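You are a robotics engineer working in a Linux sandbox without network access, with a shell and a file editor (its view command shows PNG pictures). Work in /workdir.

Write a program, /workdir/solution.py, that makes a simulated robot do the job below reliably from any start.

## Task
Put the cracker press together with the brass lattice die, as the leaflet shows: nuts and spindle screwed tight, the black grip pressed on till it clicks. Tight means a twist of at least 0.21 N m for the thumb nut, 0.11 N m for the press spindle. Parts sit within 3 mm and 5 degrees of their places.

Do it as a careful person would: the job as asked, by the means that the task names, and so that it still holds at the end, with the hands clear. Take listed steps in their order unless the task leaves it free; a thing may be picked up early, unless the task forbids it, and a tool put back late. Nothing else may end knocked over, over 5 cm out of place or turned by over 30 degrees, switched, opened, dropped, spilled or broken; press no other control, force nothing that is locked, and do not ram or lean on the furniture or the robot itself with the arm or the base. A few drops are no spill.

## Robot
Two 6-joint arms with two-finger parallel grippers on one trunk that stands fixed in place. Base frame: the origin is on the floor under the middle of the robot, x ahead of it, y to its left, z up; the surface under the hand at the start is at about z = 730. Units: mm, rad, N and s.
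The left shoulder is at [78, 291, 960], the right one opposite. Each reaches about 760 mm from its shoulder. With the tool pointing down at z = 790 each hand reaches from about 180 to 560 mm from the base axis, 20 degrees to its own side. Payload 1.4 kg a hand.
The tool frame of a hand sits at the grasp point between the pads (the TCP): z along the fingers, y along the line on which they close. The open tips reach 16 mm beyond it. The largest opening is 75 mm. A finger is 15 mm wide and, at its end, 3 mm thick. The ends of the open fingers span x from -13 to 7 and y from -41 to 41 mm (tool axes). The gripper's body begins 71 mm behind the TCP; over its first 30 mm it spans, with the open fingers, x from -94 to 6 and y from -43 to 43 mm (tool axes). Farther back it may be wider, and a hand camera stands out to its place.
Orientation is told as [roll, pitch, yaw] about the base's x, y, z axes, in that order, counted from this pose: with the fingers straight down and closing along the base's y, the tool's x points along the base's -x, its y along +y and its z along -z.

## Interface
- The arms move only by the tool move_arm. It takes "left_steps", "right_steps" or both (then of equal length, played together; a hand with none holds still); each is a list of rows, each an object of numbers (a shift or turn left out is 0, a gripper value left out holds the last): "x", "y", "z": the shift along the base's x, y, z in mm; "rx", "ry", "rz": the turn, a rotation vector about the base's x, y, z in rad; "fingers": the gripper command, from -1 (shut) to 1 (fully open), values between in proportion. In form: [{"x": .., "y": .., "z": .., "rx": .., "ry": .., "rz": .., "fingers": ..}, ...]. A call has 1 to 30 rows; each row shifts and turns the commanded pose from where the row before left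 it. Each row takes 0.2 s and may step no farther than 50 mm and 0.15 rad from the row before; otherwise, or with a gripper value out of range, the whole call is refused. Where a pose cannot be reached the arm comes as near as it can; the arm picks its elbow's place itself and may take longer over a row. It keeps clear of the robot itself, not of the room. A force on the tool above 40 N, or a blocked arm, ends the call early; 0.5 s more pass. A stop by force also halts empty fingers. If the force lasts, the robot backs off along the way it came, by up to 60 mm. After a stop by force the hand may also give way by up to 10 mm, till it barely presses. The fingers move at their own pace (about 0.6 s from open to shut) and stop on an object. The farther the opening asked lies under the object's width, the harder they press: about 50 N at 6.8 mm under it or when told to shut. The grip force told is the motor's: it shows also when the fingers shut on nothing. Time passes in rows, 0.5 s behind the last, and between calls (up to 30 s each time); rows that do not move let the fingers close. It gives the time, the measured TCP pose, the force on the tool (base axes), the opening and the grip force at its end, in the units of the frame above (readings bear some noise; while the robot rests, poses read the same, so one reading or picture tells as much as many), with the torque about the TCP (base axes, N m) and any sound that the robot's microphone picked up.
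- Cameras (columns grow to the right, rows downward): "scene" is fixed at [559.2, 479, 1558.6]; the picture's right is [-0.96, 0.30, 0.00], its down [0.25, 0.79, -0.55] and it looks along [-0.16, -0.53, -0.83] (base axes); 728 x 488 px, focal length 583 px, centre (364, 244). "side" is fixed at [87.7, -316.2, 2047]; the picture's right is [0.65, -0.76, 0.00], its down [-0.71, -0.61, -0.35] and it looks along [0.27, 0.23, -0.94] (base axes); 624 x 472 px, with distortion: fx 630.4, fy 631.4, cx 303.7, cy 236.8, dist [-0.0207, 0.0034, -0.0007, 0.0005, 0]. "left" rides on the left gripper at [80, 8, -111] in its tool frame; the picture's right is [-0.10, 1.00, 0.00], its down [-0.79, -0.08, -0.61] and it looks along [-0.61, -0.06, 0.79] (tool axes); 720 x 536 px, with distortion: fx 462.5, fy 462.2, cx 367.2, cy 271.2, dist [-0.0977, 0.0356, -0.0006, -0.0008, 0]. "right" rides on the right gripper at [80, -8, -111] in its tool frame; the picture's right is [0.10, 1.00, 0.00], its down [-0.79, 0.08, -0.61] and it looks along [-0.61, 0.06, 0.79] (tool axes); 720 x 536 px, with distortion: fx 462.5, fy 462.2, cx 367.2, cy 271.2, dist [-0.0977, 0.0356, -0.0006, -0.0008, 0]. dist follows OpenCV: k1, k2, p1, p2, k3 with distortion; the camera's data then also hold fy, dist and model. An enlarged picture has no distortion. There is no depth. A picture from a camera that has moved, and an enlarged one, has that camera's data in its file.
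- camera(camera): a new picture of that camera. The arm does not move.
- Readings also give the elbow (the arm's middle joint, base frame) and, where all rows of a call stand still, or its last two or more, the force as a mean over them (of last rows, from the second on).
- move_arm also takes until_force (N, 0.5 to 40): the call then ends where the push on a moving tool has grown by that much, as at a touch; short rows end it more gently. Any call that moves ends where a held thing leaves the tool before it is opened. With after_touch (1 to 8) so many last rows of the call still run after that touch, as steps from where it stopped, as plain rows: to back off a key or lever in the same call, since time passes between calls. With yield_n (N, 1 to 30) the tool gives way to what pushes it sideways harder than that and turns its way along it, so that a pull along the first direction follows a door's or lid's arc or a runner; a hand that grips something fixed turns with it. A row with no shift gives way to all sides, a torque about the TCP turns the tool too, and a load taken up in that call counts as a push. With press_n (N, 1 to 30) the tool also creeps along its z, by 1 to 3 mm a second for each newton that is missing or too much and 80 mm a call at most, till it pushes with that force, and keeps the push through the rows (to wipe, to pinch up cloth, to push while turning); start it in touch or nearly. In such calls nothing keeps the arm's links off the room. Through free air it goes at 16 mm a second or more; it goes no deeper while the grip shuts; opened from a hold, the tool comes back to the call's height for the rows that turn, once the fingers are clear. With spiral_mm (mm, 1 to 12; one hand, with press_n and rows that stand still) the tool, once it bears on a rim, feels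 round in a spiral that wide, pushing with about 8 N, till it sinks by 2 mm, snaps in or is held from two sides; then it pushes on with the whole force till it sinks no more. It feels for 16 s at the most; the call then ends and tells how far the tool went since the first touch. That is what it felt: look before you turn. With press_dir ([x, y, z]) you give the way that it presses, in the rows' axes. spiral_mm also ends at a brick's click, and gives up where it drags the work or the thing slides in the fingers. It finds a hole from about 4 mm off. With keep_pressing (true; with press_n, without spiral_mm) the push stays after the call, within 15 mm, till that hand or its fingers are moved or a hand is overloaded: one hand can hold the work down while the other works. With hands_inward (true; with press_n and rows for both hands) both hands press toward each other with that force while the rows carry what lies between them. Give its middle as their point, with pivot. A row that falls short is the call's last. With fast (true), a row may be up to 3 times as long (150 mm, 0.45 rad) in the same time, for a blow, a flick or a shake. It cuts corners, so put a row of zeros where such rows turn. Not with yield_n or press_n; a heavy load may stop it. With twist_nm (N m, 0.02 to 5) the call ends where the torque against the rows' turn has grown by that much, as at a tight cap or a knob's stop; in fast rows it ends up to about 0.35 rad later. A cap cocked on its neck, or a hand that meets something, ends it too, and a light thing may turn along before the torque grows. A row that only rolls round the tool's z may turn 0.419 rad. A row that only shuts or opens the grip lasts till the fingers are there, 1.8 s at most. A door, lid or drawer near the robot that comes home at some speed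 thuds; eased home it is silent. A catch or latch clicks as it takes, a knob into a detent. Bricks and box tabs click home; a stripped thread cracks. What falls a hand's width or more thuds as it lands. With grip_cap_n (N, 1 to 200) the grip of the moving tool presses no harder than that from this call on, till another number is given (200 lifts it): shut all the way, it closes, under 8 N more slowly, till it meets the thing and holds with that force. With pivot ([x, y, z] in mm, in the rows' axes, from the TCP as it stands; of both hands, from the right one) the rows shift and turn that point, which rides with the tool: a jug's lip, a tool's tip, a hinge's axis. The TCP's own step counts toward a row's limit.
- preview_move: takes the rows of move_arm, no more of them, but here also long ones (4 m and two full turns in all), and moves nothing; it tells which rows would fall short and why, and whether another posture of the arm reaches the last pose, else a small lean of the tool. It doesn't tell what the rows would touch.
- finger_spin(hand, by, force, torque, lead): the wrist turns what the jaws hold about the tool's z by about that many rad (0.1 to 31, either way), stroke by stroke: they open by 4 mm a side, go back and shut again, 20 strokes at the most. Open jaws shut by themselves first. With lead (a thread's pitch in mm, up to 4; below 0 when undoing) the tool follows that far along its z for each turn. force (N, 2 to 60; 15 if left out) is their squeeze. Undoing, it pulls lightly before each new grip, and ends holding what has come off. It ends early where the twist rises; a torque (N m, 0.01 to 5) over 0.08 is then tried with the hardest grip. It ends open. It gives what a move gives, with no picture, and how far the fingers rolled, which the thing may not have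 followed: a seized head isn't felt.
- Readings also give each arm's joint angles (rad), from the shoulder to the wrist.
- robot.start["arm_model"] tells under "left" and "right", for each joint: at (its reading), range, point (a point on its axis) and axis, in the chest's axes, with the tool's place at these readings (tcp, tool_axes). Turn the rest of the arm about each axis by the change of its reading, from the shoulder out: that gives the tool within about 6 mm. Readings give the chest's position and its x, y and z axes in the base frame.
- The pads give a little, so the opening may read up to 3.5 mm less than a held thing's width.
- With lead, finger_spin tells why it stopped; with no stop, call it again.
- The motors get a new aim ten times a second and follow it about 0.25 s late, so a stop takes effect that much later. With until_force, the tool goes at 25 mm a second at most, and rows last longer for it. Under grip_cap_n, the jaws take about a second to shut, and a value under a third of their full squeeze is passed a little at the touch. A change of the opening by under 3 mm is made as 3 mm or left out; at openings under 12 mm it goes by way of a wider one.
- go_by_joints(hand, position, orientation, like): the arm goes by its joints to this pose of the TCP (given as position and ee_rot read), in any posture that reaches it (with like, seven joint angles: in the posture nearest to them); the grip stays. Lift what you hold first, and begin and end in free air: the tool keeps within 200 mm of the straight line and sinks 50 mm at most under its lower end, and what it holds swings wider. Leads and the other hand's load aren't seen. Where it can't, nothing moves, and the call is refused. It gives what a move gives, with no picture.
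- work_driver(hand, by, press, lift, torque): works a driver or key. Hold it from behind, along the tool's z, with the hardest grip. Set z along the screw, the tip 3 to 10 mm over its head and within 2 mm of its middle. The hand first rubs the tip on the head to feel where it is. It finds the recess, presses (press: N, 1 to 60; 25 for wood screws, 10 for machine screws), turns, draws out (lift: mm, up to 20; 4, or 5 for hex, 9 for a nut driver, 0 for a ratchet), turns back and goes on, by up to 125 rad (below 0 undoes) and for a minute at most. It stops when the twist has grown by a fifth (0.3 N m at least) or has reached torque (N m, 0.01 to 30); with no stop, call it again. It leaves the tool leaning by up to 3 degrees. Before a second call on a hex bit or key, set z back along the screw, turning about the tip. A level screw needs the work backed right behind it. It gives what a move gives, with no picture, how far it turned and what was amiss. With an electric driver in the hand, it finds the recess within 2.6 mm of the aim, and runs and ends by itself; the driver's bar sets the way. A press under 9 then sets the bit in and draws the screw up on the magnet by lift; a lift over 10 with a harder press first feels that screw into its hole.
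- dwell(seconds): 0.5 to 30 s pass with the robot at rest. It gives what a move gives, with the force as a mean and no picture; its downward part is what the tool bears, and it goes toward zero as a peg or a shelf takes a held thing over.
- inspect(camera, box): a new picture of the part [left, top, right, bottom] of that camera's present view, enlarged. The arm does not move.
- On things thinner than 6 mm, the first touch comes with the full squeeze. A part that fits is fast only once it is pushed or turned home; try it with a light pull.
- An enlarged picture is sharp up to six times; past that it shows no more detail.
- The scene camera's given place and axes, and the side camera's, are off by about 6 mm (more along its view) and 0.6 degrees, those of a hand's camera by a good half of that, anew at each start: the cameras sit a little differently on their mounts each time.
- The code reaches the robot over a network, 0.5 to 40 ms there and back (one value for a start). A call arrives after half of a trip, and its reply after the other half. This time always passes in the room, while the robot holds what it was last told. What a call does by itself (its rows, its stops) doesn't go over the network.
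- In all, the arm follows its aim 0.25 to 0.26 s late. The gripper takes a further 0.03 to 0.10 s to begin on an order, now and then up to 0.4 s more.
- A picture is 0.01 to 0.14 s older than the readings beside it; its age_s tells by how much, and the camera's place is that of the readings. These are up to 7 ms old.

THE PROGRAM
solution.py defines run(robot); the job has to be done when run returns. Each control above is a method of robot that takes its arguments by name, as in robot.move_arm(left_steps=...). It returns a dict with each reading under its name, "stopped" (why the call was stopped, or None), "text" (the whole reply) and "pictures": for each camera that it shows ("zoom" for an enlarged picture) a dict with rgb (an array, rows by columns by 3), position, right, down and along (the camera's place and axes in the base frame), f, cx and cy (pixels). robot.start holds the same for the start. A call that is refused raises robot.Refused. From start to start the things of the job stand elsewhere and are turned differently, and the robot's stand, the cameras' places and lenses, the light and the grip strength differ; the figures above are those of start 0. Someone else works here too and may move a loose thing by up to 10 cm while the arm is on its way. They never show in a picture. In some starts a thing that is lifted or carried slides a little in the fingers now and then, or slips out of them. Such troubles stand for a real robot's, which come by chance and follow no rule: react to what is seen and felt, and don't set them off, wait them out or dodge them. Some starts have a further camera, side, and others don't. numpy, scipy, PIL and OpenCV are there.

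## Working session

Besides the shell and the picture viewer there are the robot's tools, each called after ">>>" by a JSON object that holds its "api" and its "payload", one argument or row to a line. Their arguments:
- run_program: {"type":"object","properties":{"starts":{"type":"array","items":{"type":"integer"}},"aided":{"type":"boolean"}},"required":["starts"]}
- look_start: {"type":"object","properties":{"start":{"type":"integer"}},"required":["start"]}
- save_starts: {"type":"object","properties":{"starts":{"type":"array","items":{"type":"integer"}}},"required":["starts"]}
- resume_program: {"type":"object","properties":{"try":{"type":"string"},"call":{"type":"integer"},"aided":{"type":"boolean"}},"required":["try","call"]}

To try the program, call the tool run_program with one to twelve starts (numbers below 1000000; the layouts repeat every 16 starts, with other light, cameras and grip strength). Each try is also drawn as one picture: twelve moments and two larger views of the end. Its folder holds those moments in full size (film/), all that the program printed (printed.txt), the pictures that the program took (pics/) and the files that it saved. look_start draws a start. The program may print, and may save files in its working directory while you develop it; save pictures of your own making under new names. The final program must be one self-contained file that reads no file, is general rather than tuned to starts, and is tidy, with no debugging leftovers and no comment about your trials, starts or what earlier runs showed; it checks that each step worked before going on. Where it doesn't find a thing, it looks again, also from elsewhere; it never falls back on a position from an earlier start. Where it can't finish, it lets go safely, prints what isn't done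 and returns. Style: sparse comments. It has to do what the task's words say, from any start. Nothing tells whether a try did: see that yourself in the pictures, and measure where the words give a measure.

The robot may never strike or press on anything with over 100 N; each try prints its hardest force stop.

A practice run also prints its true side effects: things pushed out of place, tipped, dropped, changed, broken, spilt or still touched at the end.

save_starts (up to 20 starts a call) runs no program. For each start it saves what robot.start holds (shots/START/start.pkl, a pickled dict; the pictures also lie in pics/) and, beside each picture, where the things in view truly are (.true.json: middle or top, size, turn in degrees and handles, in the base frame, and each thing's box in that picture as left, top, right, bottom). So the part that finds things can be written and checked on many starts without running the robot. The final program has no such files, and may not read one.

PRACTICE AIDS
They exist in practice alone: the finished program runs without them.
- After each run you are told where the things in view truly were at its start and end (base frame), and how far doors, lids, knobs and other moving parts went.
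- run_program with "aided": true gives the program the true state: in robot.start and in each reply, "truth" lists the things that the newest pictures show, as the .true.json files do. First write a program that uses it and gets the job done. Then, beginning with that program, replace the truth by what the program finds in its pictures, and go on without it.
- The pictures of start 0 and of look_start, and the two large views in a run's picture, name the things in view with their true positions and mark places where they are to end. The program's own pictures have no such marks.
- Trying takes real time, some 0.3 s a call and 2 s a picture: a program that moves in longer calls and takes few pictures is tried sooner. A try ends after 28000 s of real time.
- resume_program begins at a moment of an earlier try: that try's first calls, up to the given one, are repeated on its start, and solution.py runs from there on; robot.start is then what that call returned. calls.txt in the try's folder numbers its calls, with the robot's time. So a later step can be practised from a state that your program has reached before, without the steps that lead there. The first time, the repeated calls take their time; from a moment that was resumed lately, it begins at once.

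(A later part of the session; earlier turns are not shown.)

```bash
cd /workdir && cat src/c_arm.py src/d_cell.py
```

```text
# ---------------------------------------------------------------- arms

LIMITS = np.array([[-2.5, 2.5], [-1.45, 1.98], [0.48, 2.95], [-1.48, 1.48], [0.2, 2.94], [-1.98, 1.98]])
UPPER, FORE, BEND, WRIST, TOOL = 264.0, hypot(60, 245), atan2(60, 245), 74.0, np.array([44.0, 0.0, 166.3])

# What the readings miss: joint offsets, joint play, sag per mm of lever, base shift, camera mount.
OFFSET, PLAY, SAG, BASE, MOUNT = slice(0, 6), slice(6, 12), slice(12, 18), slice(18, 21), slice(21, 27)
SAG_MEAN = rad([0, 0.0007, 0.001, 0.006, 0.003, 0])
PLAY_SIZE = rad([0.14, 0.1, 0.1, 0.2, 0.22, 0.2])
STIFFNESS = 1000 * np.array([80.0, 80, 80, 10, 10, 10])
STICK = 0.004
ERROR_SIZE = np.r_[rad([1.5, 1.2, 1.2, 2, 2, 2]), PLAY_SIZE, 0.7 * SAG_MEAN + 1e-7, 11, 11, 3, [0.5] * 3, [0.008] * 3]
FLOOR = spread(0.1, 0.1, 0.1, 0.001, 0.001, 0.001)


class Trouble(Exception):
    """A step did not work."""


class NoWay(Trouble):
    """A move was not begun for want of room."""


class Stopped(Trouble):
    """The robot ended a move early."""


class Chain:
    """Closed-form kinematics: a yaw joint, three pitch joints and a two-joint wrist."""

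    def __init__(self, side, chest):
        self.s = s = -1 if side == "left" else 1
        self.base = np.array(chest) + (60, -300 * s, 0)
        self.rest = np.array([[1.0, 0, 0], [0, 0, s], [0, -s, 0]])

    def fk(self, q):
        a, b, c = q[1], q[1] + q[2] - BEND, q[1] + q[2] + q[3]
        yaw = turn([0, 0, self.s * q[0]])
        wrist = [20 + UPPER * sin(a) + FORE * sin(b) + WRIST * sin(c), 0, UPPER * cos(a) + FORE * cos(b) + WRIST * cos(c)]
        R = yaw @ turn([0, c, 0]) @ turn([self.s * q[4], 0, 0]) @ turn([0, q[5], 0]) @ self.rest
        return pose(R, self.base + yaw @ wrist + R @ TOOL)

    def ik(self, T):
        x, y, z = T[:3, 3] - T[:3, :3] @ TOOL - self.base
        yaw = atan2(y, x)
        M = turn([0, 0, -yaw]) @ T[:3, :3] @ self.rest.T
        c = atan2(self.s * M[0, 1], self.s * M[2, 1])
        r, z = hypot(x, y) - 20 - WRIST * sin(c), z - WRIST * cos(c)
        elbow = acos(np.clip((r * r + z * z - UPPER ** 2 - FORE ** 2) / (2 * UPPER * FORE), -1, 1))
        a = atan2(r, z) - atan2(FORE * sin(elbow), UPPER + FORE * cos(elbow))
        return np.array([self.s * yaw, a, elbow + BEND, wrap(c - a - elbow - BEND), acos(np.clip(M[1, 1], -1, 1)),
                         atan2(self.s * M[1, 0], -self.s * M[1, 2])])

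    def jacobian(self, q):
        """For the point between the pads."""
        T = self.fk(q)
        out = np.zeros((6, 6))
        for i, d in enumerate(1e-5 * np.eye(6)):
            step = (self.fk(q + d) - T) / 1e-5
            W = step[:3, :3] @ T[:3, :3].T
            out[:, i] = *apply(step, PAD), W[2, 1], W[0, 2], W[1, 0]
        return out

    def links(self, q):
        """Points along the forearm and wrist."""
        a, b, c = q[1], q[1] + q[2] - BEND, q[1] + q[2] + q[3]
        elbow, fore, wrist = (n * np.array([sin(t), 0, cos(t)]) for n, t in ((UPPER, a), (FORE, b), (WRIST, c)))
        points = [elbow + t * fore for t in np.linspace(0, 1, 9)] + [elbow + fore + t * wrist for t in (0.5, 1)]
        return self.base + (np.array(points) + (20, 0, 0)) @ turn([0, 0, self.s * q[0]]).T

    def levers(self, q):
        """How far the hand's weight hangs out from each joint."""
        a, b, c = q[1], q[1] + q[2] - BEND, q[1] + q[2] + q[3]
        hand = (WRIST + 36 * sin(q[4])) * sin(c)
        return np.array([0, UPPER * sin(a) + FORE * sin(b) + hand, FORE * sin(b) + hand, hand, -36 * cos(q[4]) * cos(c), 0])


def slack(q):
    return min((q - LIMITS[:, 0]).min(), (LIMITS[:, 1] - q).min())


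def eased(length):
    n = max(1, int(np.ceil(1.5 * length)))
    t = np.arange(1, n + 1) / n
    return t * t * (3 - 2 * t)


class Arm:
    """Moves and sees in the true frame of the stand, learning what its readings miss."""

    def __init__(self, cell, side):
        self.cell, self.side = cell, side
        self.chain = Chain(side, cell.now["chest position"])
        self.forget()
        self.mount, self.cmd = np.eye(4), self.read
        self.goal, self.trim, self.push = self.q, np.zeros(6), np.zeros(6)
        self.load = None

    def forget(self):
        self.x, self.P = np.zeros(len(ERROR_SIZE)), spread(*ERROR_SIZE)
        self.x[SAG] = SAG_MEAN

    def reading(self, name):
        return np.array(self.cell.now[f"{self.side}_{name}"])

    @property
    def read(self):
        return pose(Rotation.from_euler("xyz", self.reading("ee_rot")).as_matrix() @ DOWN, self.reading("position"))

    @property
    def q(self):
        return self.chain.ik(self.read)

    @property
    def gap(self):
        return float(self.reading("finger_gap"))

    @property
    def tool(self):
        return self.tool_at(self.q)

    def tool_at(self, q, x=None):
        x = self.x if x is None else x
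        return shift(*x[BASE]) @ self.chain.fk(q + x[OFFSET] + x[PLAY] + x[SAG] * self.chain.levers(q))

    def joints_for(self, T):
        q = self.chain.ik(shift(*-self.x[BASE]) @ T) - self.x[OFFSET] - self.x[PLAY]
        return q - self.x[SAG] * self.chain.levers(q)

    def relaxed(self, T, most):
        """The tool pose, with its closing line tipped by up to most where the arm falls short of it."""
        axis = np.cross(T[:3, 1], UP)
        axis *= np.sign(T[:3, 1] @ (T[:3, 3] - self.chain.base))
        for angle in np.arange(0, most + 0.005, 0.01):
            tipped = nudge(T @ shift(*PAD), np.r_[0, 0, 0, angle * axis]) @ shift(*-PAD)
            if slack(self.joints_for(tipped)) > 0.04:
                break
        return tipped

    # ------------------------------------------------------------ seeing

    def find_fingers(self, picture):
        """Learn how the camera sits on the hand from where the fingers show."""
        view = View(picture)
        view.T = inv(self.read) @ view.T
        dark = view.showing(cv2.GaussianBlur(view.rgb.max(2), (0, 0), 1.5) < 75)
        shape, cov, found = finger_edges(self.gap), spread(8, 8, 8, 0.006, 0.006, 0.006), []
        for depth in (-8, 0, 8):
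            T = fit([dark], shape, shift(*depth * view.T[:3, 2]), cov, (20, 14, 10, 6, 4), mean=np.eye(4))[0]
            found.append(fit([view], shape, T, cov, mean=np.eye(4)))
        T, score, _ = max(found, key=lambda f: f[1])
        self.mount = inv(T)
        return score

    def eye_at(self, view, x):
        return self.tool_at(view.q, x) @ nudge(np.eye(4), x[MOUNT]) @ self.mount @ view.on_hand

    def refresh(self, view):
        view.T, view.tool = self.eye_at(view, self.x), self.tool_at(view.q)
        other = self.cell.other(self)
        view.covers = [(hand_shape(view.gap), view.tool), (hand_shape(round(other.gap)), other.tool)]
        return view

    def view_of(self, picture):
        view = View(picture)
        view.q, view.on_hand, view.gap = self.q, inv(self.read) @ view.T, round(self.gap)
        return self.refresh(view)

    def look(self, box=None):
        if box is None:
            return self.view_of(self.cell.call("camera", camera=self.side)["pictures"][self.side])
        return self.view_of(self.cell.call("inspect", camera=self.side, box=box)["pictures"]["zoom"])

    def slope(self, model, x):
        """A pose that depends on the errors x, and its derivative."""
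        here = model(x)
        return here, np.array([diff(model(x + d), here) for d in 0.01 * np.diag(ERROR_SIZE)]).T / (0.01 * ERROR_SIZE)

    def doubt(self, model, P=None):
        J = self.slope(model, self.x)[1]
        return J @ (self.P if P is None else P) @ J.T + FLOOR

    def seeming(self, view, T):
        return lambda x: view.T @ inv(self.eye_at(view, x)) @ T

    def carrying(self, x):
        return self.tool_at(self.q, x) @ self.load.T

    def learn(self, model, view, shape, others=(), least=0.5):
        """Correct the errors by where the view shows a shape whose pose there is model(errors)."""
        T = model(self.x)
        seen, score, left = locate(view, shape, T, self.doubt(model), others)
        if 0 < score < 0.65:
            loose = self.P.copy()
            loose[PLAY, PLAY] += spread(*3 * PLAY_SIZE)
            again = locate(view, shape, T, self.doubt(model, loose), others)
            if again[1] > max(least, score + 0.08):
                (seen, score, left), self.P = again, loose
        if score > least:
            x = self.x
            for _ in range(2):
                expected, J = self.slope(model, x)
                gain = self.P @ J.T @ inv(J @ self.P @ J.T + FLOOR)
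                x = self.x + gain @ (diff(seen, expected) + J @ (x - self.x))
            self.x, self.P = x, self.P - gain @ J @ self.P + gain @ left @ gain.T
        return score

    def anchor(self, view, shape, T, others=(), least=0.5):
        score = self.learn(self.seeming(view, T), view, shape, others, least)
        self.refresh(view)
        return score

    def age(self, moved):
        """Play is taken up anew as the joints move or their load changes."""
        keep = np.ones(len(self.x))
        keep[PLAY] = 0.9 * np.exp(-abs(moved) / 0.1)
        self.x = self.x * keep
        self.P = self.P * np.outer(keep, keep) + np.diag((1 - keep ** 2) * ERROR_SIZE ** 2)

    # ------------------------------------------------------------ moving

    def run(self, rows, **options):
        before = self.q
        for i in range(0, len(rows), 30):
            stopped = self.cell.call("move_arm", **{f"{self.side}_steps": rows[i:i + 30]}, **options)["stopped"]
            if stopped:
                self.cmd, self.goal, self.trim, self.push = self.read, self.q, np.zeros(6), np.zeros(6)
                break
        self.age(self.q - before)
        if stopped:
            raise Stopped(stopped)

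    def follow(self, qs, push=None, **options):
        """Run through joint angles while the wrench that the hand exerts (N, N mm) goes over to push."""
        push = self.push if push is None else np.r_[push, np.zeros(6 - len(push))]
        weight = np.r_[self.load.kind.weight * UP if self.load else np.zeros(3), 0, 0, 0]
        rows = []
        for i, q in enumerate(qs):
            self.trim = np.clip(self.trim + q - self.goal, np.minimum(self.trim, -STICK), np.maximum(self.trim, STICK))
            wrench = weight + push + (self.push - push) * (1 - (i + 1) / len(qs))
            T = self.chain.fk(q + self.trim + self.chain.jacobian(q).T @ wrench / STIFFNESS)
            d = diff(T, self.cmd)
            n = int(max(norm(d[:3]) / 49, norm(d[3:]) / 0.148)) + 1
            rows += [dict(zip(("x", "y", "z", "rx", "ry", "rz"), map(float, d / n)))] * n
            self.cmd, self.goal = T, q
        self.age(self.chain.jacobian(q).T @ (push - self.push) / 5000)
        self.push = push
        return self.run(rows, **options)

    def glide(self, legs):
        qs, a = [], self.goal
        for b, pace in legs:
            path = [self.chain.fk(a + t * (b - a)) for t in np.linspace(0, 1, 5)]
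            d = np.array([diff(v, u) for u, v in zip(path, path[1:])])
            length = max(norm(d[:, :3], axis=1).sum(), 320 * norm(d[:, 3:], axis=1).sum()) / pace
            qs += [a + t * (b - a) for t in eased(length)] + [b]
            a = b
        return self.follow(qs, ())

    def reach(self, T, push=(), pace=12.0, rows=1):
        """Go straight to a pose."""
        start = self.tool_at(self.goal)
        d = diff(T, start)
        steps = eased(max(norm(d[:3]) / pace, 300 * norm(d[3:]) / pace, rows / 1.5))
        return self.follow([self.joints_for(nudge(start, t * d)) for t in steps], push)

    def fingers(self, gap, **options):
        return self.run([{"fingers": float(np.clip(gap / 37.5 - 1, -1, 1))}], **options)

    def settle(self, goal, within=0.5, point=PAD, tries=6):
        """Creep up on a pose against the joints' friction."""
        for _ in range(tries):
            error = diff(goal @ shift(*point), self.tool @ shift(*point))
            if norm(error[:3]) < within and norm(error[3:]) < within / 60:
                return True
            q = self.joints_for(goal)
            miss, lead = q - self.q, self.goal + self.trim - self.q
            way = np.sign(miss) * (abs(miss) > within / np.array([700, 700, 500, 330, 250, 120]))
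            aim_at = self.goal + self.trim + 0.8 * miss * abs(way) + way * np.clip(0.002 - way * lead, 0, 0.006)
            self.goal, self.trim = q, np.clip(aim_at - q, -0.03, 0.03)
            self.follow([q])
        return False
# ---------------------------------------------------------------- the work place

TABLE, BOARD = 730.0, 742.0
BOARD_EDGES = np.array([[-190, -305], [360, 305]])
HAND = Kind("hand", hand_shape(75) + [slab(90, 35, -260, -95, x=-10)])
LIMB = Kind("limb", [disc(40, -40, 40)])
PARK = np.array([-0.45, -0.1, 1.75, 1.2, pi / 2, 0.0])


class Cell:
    """The robot, what stands around it, and ways between."""

    def __init__(self, robot):
        self.robot, self.now = robot, dict(robot.start)
        self.arms = [Arm(self, side) for side in ("left", "right")]
        self.stand, self.fixed, self.loose, self.heard = None, [], [], []

    @property
    def things(self):
        return self.fixed + self.loose

    def call(self, name, **arguments):
        reply = getattr(self.robot, name)(**arguments)
        self.now.update(reply)
        self.heard += [str(reply["heard"])] if reply.get("heard") else []
        return reply

    def other(self, arm):
        return self.arms[arm is self.arms[0]]

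    def around(self, T, *skip):
        """What may hide a thing at T."""
        return [(t.kind.shape, t.T) for t in self.things
                if t not in skip and t.kind is not LEAFLET and norm(t.T[:2, 3] - T[:2, 3]) < 220]

    @staticmethod
    def body(arm):
        return [Thing(HAND, arm.tool)] + [Thing(LIMB, shift(*p)) for p in arm.chain.links(arm.q)[::2]]

    def room(self, arm, tool, gap, load=None, skip=(), enough=25.0, alone=False):
        """The least distance between the arm, with its load, and anything else."""
        P = hand_cloud(round(gap))
        if load:
            P = np.vstack([P, apply(load.T, load.kind.cloud)])
        grace = np.maximum(0, 12 + 0.25 * np.minimum(P[:, 2], 0))
        P, links = tool[:3, :3] @ P.T + tool[:3, 3:], arm.chain.links(arm.chain.ik(tool)).T
        least = min(enough, (P[2] + grace).min() - BOARD)
        low = P[:2, P[2] < BOARD].T - self.centre[:2]
        least = np.max([BOARD_EDGES[0] - low, low - BOARD_EDGES[1]], axis=(0, 2), initial=-1e3).min(initial=least)
        for t in self.things + ([] if alone else self.body(self.other(arm))):
            if t not in skip:
                least = min(least, t.clearance(P, max(least, 0)))
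                if t.kind.height > 100 or t.kind in (HAND, LIMB):
                    least = min(least, t.clearance(links, max(least, 0) + 42) - 42)
        return least

    def travel(self, arm, goal):
        """Go to the joint angles by the shortest clear way that is found."""
        def room(q):
            return self.room(arm, arm.tool_at(q), arm.gap, arm.load, enough=40)

        def raised(q):
            T, out = arm.tool_at(q), [q]
            outward = np.r_[T[:2, 3] - arm.chain.base[:2], 0]
            outward /= norm(outward)
            behind = np.cross(UP, T[:3, 1])
            behind *= np.sign(behind @ outward) / (norm(behind) + 1e-9)
            steps = [up * UP - back * behind for up, back in ((40, 0), (90, 0), (150, 0), (220, 0), (290, 0), (25, 80),
                                                              (70, 60), (70, 130), (220, 120))]
            aside = np.sign(T[1, 3] - self.stand[1, 3]) if self.stand is not None else 0
            for step in steps + [(0, 50 * aside, 20), (0, 70 * aside, 80)]:
                for lift in (0, 0.25, 0.5, 0.8):
                    via = arm.joints_for(nudge(T, np.r_[step, lift * np.cross(outward, UP)]))
                    if slack(via) > 0:
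                        out.append(via)
                        break
            return out

        ends = [(arm.tool_at(q)[:3, 3], 0.6 * room(q)) for q in (arm.goal, goal)]
        if ends[1][1] <= 0:
            raise NoWay(f"no room for the {arm.side} hand")

        def length(a, b):
            return norm((a - b) * (450, 450, 350, 240, 170, 90))

        def tightest(a, b):
            """The least room on a leg, or 0 where that is too little."""
            t, least, total = 0.0, 40.0, length(a, b) + 1e-6
            while t < 1:
                q = a + t * (b - a)
                here, away = room(q), [norm(arm.tool_at(q)[:3, 3] - p) for p, _ in ends]
                excused = ends[0][1] < 0.5 and away[0] < 8
                if here < min(18, *(max(r, 0.5) + 0.08 * max(d - 40, 0) for d, (_, r) in zip(away, ends))) and not excused:
                    return 0
                t, least = t + max(0.6 * here, 3) / total, min(least, max(here, 1))
            return least

        first, last = raised(arm.goal), raised(goal)
        nodes = first + last + [PARK * (0, 1, 1, 1, 1, 1), PARK]
        n, end = len(first), len(first) + len(last)
        ways = [[0, i, *via, j, n] for i in range(n) for j in range(n, end) for via in ([], [end], [end + 1])]
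        ways = [list(dict.fromkeys(w)) for w in ways]
        ways.sort(key=lambda w: sum(length(nodes[i], nodes[j]) + 25 for i, j in zip(w, w[1:])))
        known = {}
        for way in ways:
            legs = list(zip(way, way[1:]))
            if all(known.get(leg, 1) for leg in legs):
                for i, j in legs:
                    known[i, j] = known.get((i, j)) or tightest(nodes[i], nodes[j])
                    if not known[i, j]:
                        break
                else:
                    return arm.glide([(nodes[j], np.clip(2.2 * known[i, j], 14, 45)) for i, j in legs])
        raise NoWay(f"no clear way for the {arm.side} arm")

    def approach(self, arm, tool, gap):
        """Go to a pose and have the empty fingers so far open there."""
        self.park(self.other(arm))
        early = self.room(arm, arm.tool, gap) > 8
        if early:
            arm.fingers(gap)
        self.travel(arm, arm.joints_for(tool))
        if not early:
            arm.fingers(gap)

    def face(self, arm, target, heading, tilt, distance):
        """Turn the hand's camera on the target, from as near the wanted side as there is room for."""
        ways = itertools.product(rad([0, 15, -15, 30, -30, 50, -50]), rad([0, 10, -10, 20, -20, 35]), (0, 30, -30, 70))
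        for dh, dt, dd in sorted(ways, key=lambda w: w[0] ** 2 + w[1] ** 2 + (w[2] / 150) ** 2):
            tool = facing(target, heading + dh, tilt + dt, distance + dd)
            q = arm.joints_for(tool)
            lowest = apply(tool, hand_cloud(75))[:, 2].min()
            if slack(q) > 0.02 and lowest > BOARD + 92 and self.room(arm, tool, arm.gap, arm.load) > 20:
                return self.travel(arm, q)
        raise NoWay(f"the {arm.side} hand finds no place to look from")

    def park(self, arm):
        if norm(arm.q - PARK) > 0.2:
            self.travel(arm, PARK)

    # ------------------------------------------------------------ choosing grasps

    def strain(self, arm, tool, rise, play):
        """How awkward it is to work between this pose and one higher by rise; inf when out of reach."""
        cost = 0
        for z in (-3, rise):
            T = arm.relaxed(shift(z=z) @ tool, play) if play else shift(z=z) @ tool
            q = arm.joints_for(T)
            if slack(q) < 0.02:
                return np.inf
            cost += (10 + 3000 * play) * T[2, 1] ** 2 + 0.1 / (slack(q) + 0.05) + 0.25 * q[5] ** 2 + 0.5 * (q[4] - pi / 2) ** 2
        return cost

    def options(self, arm, tools, rise, play=0):
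        rated = ((self.strain(arm, T, rise, play), T) for T in tools)
        return sorted((r for r in rated if r[0] < np.inf), key=lambda r: r[0])

    def easiest(self, arm, options, rise, gap, skip, bound=np.inf):
        """The best of some rated tool poses once the room around them is counted too."""
        best = bound, None
        for cost, tool in options:
            if cost >= best[0]:
                break
            worst = cost
            for z in np.linspace(0, rise, 4):
                room = self.room(arm, shift(z=z) @ tool, gap, skip=skip, enough=12, alone=True)
                worst = max(worst, cost + 12 / (room + 1) - 12 / 13 if room > 0 else np.inf)
                if worst >= best[0]:
                    break
            else:
                best = worst, tool
        return best

    def plan(self, thing, seat):
        """The easiest way to take a thing and set it at the seat in one grasp: cost, arm, and both tool poses."""
        kind, ways, on_stand = thing.kind, [], seat[2, 3] > BOARD + 50
        seat, rise = (shift(z=kind.drop) @ seat, kind.entry + 20 - kind.drop) if on_stand else (seat, 35)
        for arm, tilt in itertools.product(self.arms, rad(np.arange(-130, 131, 5))):
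            take = self.options(arm, grasps(kind, tilt, thing.T), kind.hover)
            put = take and self.options(arm, grasps(kind, tilt, seat), rise, kind.play * on_stand)
            if put:
                ways.append((min(2 * (tilt - kind.tilt) ** 2, 3), arm, take, put))
        best = np.inf, None, None, None
        for base, arm, take, put in sorted(ways, key=lambda w: w[0] + w[2][0][0] + w[3][0][0]):
            a, first = self.easiest(arm, take, kind.hover, kind.width + 10, [thing], best[0] - base - put[0][0])
            if first is not None:
                b, last = self.easiest(arm, put, rise, kind.width + 3, [thing], best[0] - base - a)
                if last is not None:
                    best = base + a + b, arm, first, last
        return best


def grasps(kind, tilt, T):
    """Tool poses that hold a part at T with the tool tilted so far from its axis."""
    return spun(kind, T, shift(z=kind.pad) @ pose(aim(0, tilt)) @ shift(z=-kind.depth))


def spun(kind, T, hold):
    """Tool poses with one hold on a part at T, all round it, whose fingers close level and point no higher than level."""
    tools = T @ spins(kind.sides or 48) @ hold
    lowest = tools[:, 2, 3] + 80 * tools[:, 2, 0] - 111 * tools[:, 2, 2]
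    return tools[(abs(tools[:, 2, 1]) < 0.28) & (tools[:, 2, 2] < 0.3) & (lowest > TABLE)]


@lru_cache(maxsize=None)
def spins(n):
    return np.array([spin(a) for a in np.arange(n) * 2 * pi / n])


def facing(target, heading, tilt, distance):
    """The tool pose whose camera has the target clear of the fingers."""
    R = aim(heading, tilt)
    return pose(R, target - R @ (np.array([80, 0, -110]) + distance * np.array([-0.37, 0, 0.93])))
```

```bash
cd /workdir && cat src/e_find.py
```

```text
# ---------------------------------------------------------------- finding things

NEAR = [(-130, 90), (-100, 260), (60, 250), (100, 90)]
FAR = [(-130, 0), (-100, 380), (80, 380), (110, 0)]


def seek_stand(view, doubt):
    """Where the stand seems to be, going by its red body and then by its edges: pose and score."""
    red = cv2.GaussianBlur(view.red().astype(np.float32), (0, 0), 2)
    red[[0, -1]] = red[:, [0, -1]] = 0
    body = np.vstack([s.skin(30) for s in STAND[:4]]) * (0.92, 0.95, 1)
    places = np.array([(x, y, BOARD) for x in range(300, 720, 12) for y in range(-330, 340, 12)])
    guesses = []
    for yaw in np.arange(-pi / 2, pi / 2, pi / 12):
        share = sample(red, view.pixel(places[:, None] + apply(spin(yaw), body))).mean(1)
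        guesses.append((share.max(), shift(*places[share.argmax()]) @ spin(yaw)))
    guesses.sort(key=lambda g: -g[0])
    found = [locate(view, STAND, T, doubt + spread(8, 8, 0, 0, 0, 0.08))[:2] for _, T in guesses[:3]]
    return max(found, key=lambda f: f[1])


def stood(view, T):
    """The upright pose on the board that a pose seen with some error stands for."""
    x, y, _ = view.on_level(view.pixel(apply(T, 60 * UP)), BOARD + 60)[0]
    return shift(x, y, BOARD) @ spin(wrap(atan2(T[1, 0], T[0, 0]), pi))


def square(half, step=2.5):
    g = np.arange(-half, half, step)
    return np.stack(np.meshgrid(g, g, [0], indexing="ij"), -1).reshape(-1, 3)


def rest(kind, tilt, yaw=0.0, level=0.0):
    """A part's pose with its middle over the origin and its lowest point at the level."""
    T = spin(yaw) @ tip(tilt) @ shift(*-kind.middle)
    return shift(z=level - apply(T, kind.cloud)[:, 2].min()) @ T


@lru_cache(maxsize=None)
def rests(kind, odd=False):
    """How a part usually lies, or else how it may when it has fallen over or off the board."""
    def ways(tilt, level):
        if kind is YOKE:
            return [rest(kind, 0, a, level) for a in np.arange(18) * pi / 18 if tilt == 0]
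        n = 1 if tilt in (0, pi) else 16 if kind.lies else 10
        return [rest(kind, tilt, a, level) for a in np.arange(n) * 2 * pi / n]

    if not odd:
        return ways(kind.lies, 0)
    places = [(t, z) for t in (0, pi / 2, pi) for z in (0, TABLE - BOARD) if (t, z) != (kind.lies, 0)]
    return [T for t, z in places + [(0.6, TABLE - BOARD)] * (kind is NUT) for T in ways(t, z)]


def likeness(kind, tints):
    miss = np.minimum(tints, (9, 0.9, 0.7)) - np.array(kind.tint)
    return np.exp(-0.5 * ((miss / (0.45, 0.22, 0.24)) ** 2).sum(-1))


class Survey:
    """Finds parts by how their edges and colours agree over several views."""

    def __init__(self, views, centre, known):
        self.views, self.centre, self.known = views, centre, list(known)
        for v in views:
            v.flow = packed(np.dstack([2 * cv2.GaussianBlur(v.grain, (0, 0), 2), np.ones((v.h, v.w), np.float32)]))
            v.flow[v.covered() > 0] = v.flow[[0, -1]] = v.flow[:, [0, -1]] = 0
            v.busy = packed(cv2.GaussianBlur(norm(v.grain, axis=2), (0, 0), 2))
            del v.grain
            for thing in known:
                self.mask(v, thing)
            r, g, b = cv2.split(np.log(cv2.GaussianBlur(v.rgb, (0, 0), 1).astype(np.float32) + 6))
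            tints, free = np.dstack([g, r - g, g - b]), v.flow[..., 2] > 0
            board = free & (v.paint([slab(160, 290, -1, 0, x=-20)], shift(*centre)) > 0)
            v.tints = packed(tints - np.median(tints[board if board.sum() > 3000 else free][::7], axis=0))

    @staticmethod
    def mask(view, thing):
        view.flow[cv2.dilate(view.paint(thing.kind.shape, thing.T), np.ones((7, 7))) > 0] = 0

    def share(self, view, thing):
        """How much of a thing the view has in sight."""
        X = apply(thing.T, thing.kind.core)
        return sample(view.flow, view.pixel(X))[:, 2].mean() * (norm(X[0] - view.eye) < 560)

    def best_views(self, thing, n):
        def merit(v):
            return self.share(v, thing) ** 2 * v.f[0] / norm(v.eye - thing.middle)
        return sorted((v for v in self.views if self.share(v, thing) > 0.5), key=merit)[:-n - 1:-1]

    def votes(self, views, kind, T, offsets):
        """How well a part's edges agree with the views, for each shift from a pose."""
        total, mid = np.zeros((len(offsets), 2)), apply(T, kind.middle)
        for v in views:
            X, uv, normal = bare_edges(v, kind.shape + kind.marks, T, 7)
            X, uv, normal = (a[np.linspace(0, len(X) - 1, 64).astype(int)] for a in (X, uv, normal))
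            J = pixel_jacobian(v, np.vstack([X, mid]), mid)
            U = (offsets @ (J[:-1] - J[-1])[..., :3].reshape(-1, 3).T).reshape(len(offsets), -1, 2)
            U += uv - v.pixel(mid) + v.pixel(mid + offsets)[:, None]
            weights = np.zeros((len(X), 3, 2), np.float32)
            weights[:, :2, 0], weights[:, 2, 1] = doubled(normal), 1
            total += sample(v.flow, U).reshape(len(offsets), -1) @ weights.reshape(-1, 2) / len(X)
        return total[:, 0] / (total[:, 1] + 0.1 * len(views) + 0.05)

    def chart(self, kind, odd, tile):
        """Where in a square a part may lie: by its edges if it can lie only one way, else by its colour."""
        T, offsets = shift(*tile) @ rests(kind)[0], square(60)
        X = apply(T, kind.middle) + offsets - 4 * odd * UP
        views = [v for v in self.views if norm(X.mean(0) - v.eye) < 540 and sample(v.flow, v.pixel(X[::37]))[:, 2].mean() > 0.08]
        if not odd and len(rests(kind)) == 1:
            return self.votes(views, kind, T, offsets).reshape(48, 48)
        total, weight = np.zeros(len(X)), 0.5
        for v in views:
            uv = v.pixel(X)
            free = sample(v.flow, uv)[:, 2]
            total, weight = total + free * sample(v.busy, uv) * likeness(kind, sample(v.tints, uv)), weight + free
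        return (total / weight).reshape(48, 48)

    def places(self, kind, odd):
        xs, ys = (-140, -20, 100), range(-300 - 120 * odd, 301, 120)
        chart = np.block([[self.chart(kind, odd, self.centre + (x, y, 0)) for y in ys] for x in xs])
        if odd or len(rests(kind)) > 1:
            chart = cv2.GaussianBlur(chart, (0, 0), kind.size / 11)
        peaks = np.argwhere((chart == cv2.dilate(chart, np.ones((13, 13)))) & (chart > 0.4 * chart.max()))
        peaks = sorted(peaks, key=lambda p: -chart[tuple(p)])[:6]
        return [self.centre + (xs[0] - 60 + 2.5 * i, ys[0] - 60 + 2.5 * j, 0) for i, j in peaks]

    def pin(self, kind, poses, reach):
        """The likeliest of some poses, each within reach of where it is given, as a thing with its merit."""
        views, offsets, found = self.best_views(Thing(kind, poses[0]), 5), square(reach), []
        if not views:
            return Thing(kind, poses[0])
        for T in poses:
            votes = self.votes(views, kind, T, offsets)
            found.append((votes.max(), shift(*offsets[votes.argmax()]) @ T))
        found.sort(key=lambda f: -f[0])
        thing = max((self.polish(views, kind, T) for vote, T in found[:3] if vote >= found[0][0] - 0.2), key=lambda t: t.merit)
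        if kind is SPINDLE and threaded_end(views, thing.T) > 0:
            thing = self.polish(views, kind, thing.T @ shift(z=63) @ tip(pi))
        tints = [np.median(sample(v.tints, v.pixel(apply(thing.T, kind.core))), axis=0) for v in views]
        thing.merit *= likeness(kind, np.median(tints, axis=0)) ** 0.5
        return thing

    def polish(self, views, kind, T):
        """Climb to the best agreement by small turns about the part's middle."""
        upright, mid = abs(float(T[2, 2])), shift(*kind.middle)
        askew = 0.1 < upright < 0.99
        axes = [UP] * (upright < 0.99 or kind in (YOKE, GRIP)) + [np.cross(UP, T[:3, 2])] * askew
        offsets, vote = np.vstack([square(2.1, 1) + z * UP for z in ((-1.5, 0, 1.5) if askew else (0,))]), 0
        for step in (0.3, 0.15, 0.08, 0.04, 0.02):
            for w in [0 * UP] + [s * step * axis for axis in axes for s in (1, -1)]:
                trial = nudge(T @ mid, np.r_[0, 0, 0, w]) @ inv(mid)
                votes = self.votes(views, kind, trial, offsets)
                if votes.max() > vote:
                    vote, T = votes.max(), shift(*offsets[votes.argmax()]) @ trial
        others = [(t.kind.shape, t.T) for t in self.known if norm(t.middle - T[:3, 3]) < 220]
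        outline_found = np.median([fit([v], kind.shape, T, spread(1.5, 1.5, 1, 0.02, 0.02, 0.03), (3, 2, 1.5, 1), others)[1]
                                   for v in views[:3]])
        return Thing(kind, T, np.sqrt(vote * outline_found))

    def search(self, kind):
        best = Thing(kind, np.eye(4))
        for odd in (False, True):
            poses = rests(kind) + rests(kind, True) * odd
            for place in self.places(kind, odd):
                thing = self.pin(kind, [shift(*place) @ T for T in poses], 6 if len(poses) == 1 else 0.45 * kind.size)
                thing.merit *= 0.85 if odd else 1
                if thing.merit > best.merit and not any(thing.overlaps(t) for t in self.known):
                    best = thing
            if best.merit > 1.35 * kind.least:
                break
        if best.merit > kind.least:
            self.known.append(best)
            for v in self.views:
                self.mask(v, best)
            return best


def threaded_end(views, T):
    """Below 0 if the spindle's lower end is the one that shows stripes across it."""
    stripes = []
    for z0 in (6.5, 44.5):
        steps = []
        for v in views:
            x, y, _ = apply(inv(T), v.eye)
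            X = apply(T, [[(5.8 * cos(a), 5.8 * sin(a), z) for z in z0 + np.arange(0, 11.5, 0.5)]
                          for a in atan2(y, x) + np.linspace(-0.7, 0.7, 5)])
            shown = ~hidden(SPINDLE.shape[1:2], T, X.reshape(-1, 3), v.eye, -1.5).reshape(X.shape[:2])
            shown &= sample(v.flow, v.pixel(X))[..., 2] > 0.5
            tone = sample(v.tone, v.pixel(X)).mean(2)
            steps += list(abs(2 * tone[:, 3:-3] - tone[:, :-6] - tone[:, 6:])[shown[:, :-6] & shown[:, 6:]])
        stripes.append(np.median(steps) if len(steps) > 20 else 4.0)
    return np.log((stripes[1] + 0.5) / (stripes[0] + 0.5))


class Finder(Cell):
    """Keeps track of the stand and the loose parts."""

    @property
    def wanted(self):
        kinds = list(PARTS)
        for thing in self.fixed[2:]:
            kinds.remove(thing.kind)
        return kinds

    def find_stand(self):
        def pictures():
            fixed = [c for c in ("scene", "side") if c in self.robot.start["pictures"]]
            yield from (View(self.robot.start["pictures"][c]) for c in fixed)
            for arm in self.arms:
                self.park(arm)
            yield from (View(self.call("camera", camera=c)["pictures"][c]) for c in fixed)
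            for arm in self.arms:
                self.travel(arm, PARK * (-1, 1, 1, 1, 1, 1))
                yield arm.look()
                self.park(arm)

        for view in pictures():
            T, score = seek_stand(view, spread(4, 4, 8, 0.01, 0.01, 0.01))
            if score > 0.6:
                self.stand = stood(view, T)
                self.centre = self.stand[:3, 3].copy()
                self.fixed = [Thing(FRAME, self.stand), Thing(LEAFLET, shift(*self.centre))]
                return
        raise Trouble("the stand is nowhere to be seen")

    def anchor(self, arm, view, *others):
        """Correct the arm's errors by how the view shows the stand."""
        yoked = any(t.kind is YOKE for t in self.fixed)
        hiding = self.around(self.stand, *[t for t in self.fixed if t.kind in (FRAME, YOKE)])
        return arm.anchor(view, YOKED if yoked else STAND, self.stand, hiding + list(others))

    def peer(self, arm, target, swing, tilt, distance):
        """Look at a point, from a side that is swung so far from the arm's own."""
        x, y, _ = target - arm.chain.base
        self.face(arm, target, atan2(y, x) + rad(swing), rad(tilt), distance)
        view = arm.look()
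        view.anchored = self.anchor(arm, view)
        view.__dict__.pop("grain", None)
        return view

    def tour(self, arm, stops):
        views = []
        self.park(self.other(arm))
        for stop in stops:
            try:
                views.append(self.peer(arm, *stop))
            except NoWay:
                pass
        return views

    def calibrate(self, arm):
        views = []
        for _ in range(3):
            views += self.tour(arm, [(self.centre + 90 * UP, *way) for way in
                                     ((0, 20, 330), (35, 35, 300), (-35, 35, 300), (0, 50, 270), (0, 10, 270))])
            P("calibrate", arm.side, np.round([v.anchored for v in views], 2), np.degrees(arm.x[OFFSET]), arm.x[BASE])  # DEV
            if sum(v.anchored > 0.6 for v in views[-5:]) >= 3:
                return [v for v in views[-5:] if v.anchored > 0.6]
            arm.forget()
        raise Trouble(f"the {arm.side} hand cannot make out the stand")

    def survey(self, views=()):
        """Find all parts that are still loose, looking from more places while one is missing."""
        views = list(views)
        for swing, spots in ((0, NEAR), (35, NEAR + FAR), (-35, NEAR + FAR)):
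            for arm in self.arms:
                views += self.tour(arm, [(self.centre + (x, -arm.chain.s * y, 10), swing, 5, 310) for x, y in spots])
            survey = Survey(views, self.centre, self.fixed)
            self.loose = [t for t in map(survey.search, self.wanted) if t]
            P("survey", [(t.kind.name[-6:], round(float(t.merit), 2), *self.where(t)) for t in self.loose])  # DEV
            self.stash("survey", (self.stand, self.fixed, self.loose, [v.lean() for v in views]))  # DEV
            if len(self.loose) == len(self.wanted):
                return

    def examine(self, arm, thing):
        """Look at a loose part from close by, mend its pose and see that its neighbours are still there."""
        kind, tricky = thing.kind, thing.kind in (NUT, SPINDLE) or float(thing.T[2, 2]) < 0.99
        ways = ((35, 15), (-35, 15), (0, -5)) if tricky else ((0, 5),)
        views = self.tour(arm, [(thing.middle, swing, tilt, 250 + thing.kind.height / 2) for swing, tilt in ways])
        poses = [thing.T] + [shift(*thing.middle[:2], BOARD) @ T for T in rests(kind) + rests(kind, True)] * tricky
        seen = Survey(views, self.centre, [t for t in self.things if t is not thing]).pin(kind, poses, 8)
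        gone = [t for t in self.loose if t is not thing and any(self.missed(v, t) for v in views)]
        P("examine", kind.name, round(seen.merit, 2), self.where(seen), "gone", [t.kind.name for t in gone])  # DEV
        self.stash("examine", (self.stand, self.fixed, [seen] + self.loose, [v.lean() for v in views]))  # DEV
        if seen.merit < 0.8 * kind.least:
            raise Trouble(f"the {kind.name} is not where it was")
        if gone:
            raise Trouble(f"the {gone[0].kind.name} is not where it was")
        thing.T, thing.examined = seen.T, True

    def missed(self, view, thing):
        """Whether a thing should show plainly in a view and does not."""
        shape, others = thing.kind.shape, self.around(thing.T, thing)
        if norm(view.eye - thing.middle) > 420:
            return False
        if len(visible_edges(view, shape, thing.T, others)[0]) < 0.85 * len(bare_edges(view, shape, thing.T, 4)[0]):
            return False
        return locate(view, shape, thing.T, spread(2.5, 2.5, 1, 0.03, 0.03, 0.08), others, 2)[1] < 0.2

    def stash(self, name, data):  # DEV
        import dbg  # DEV
        dbg.stash(f"s{self.robot.n:04d}_{name}", *data)  # DEV

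    def where(self, thing):  # DEV
        return [int(x) for x in np.round(thing.middle - self.centre)] + [int(np.degrees(lean(thing.T)))]  # DEV
```

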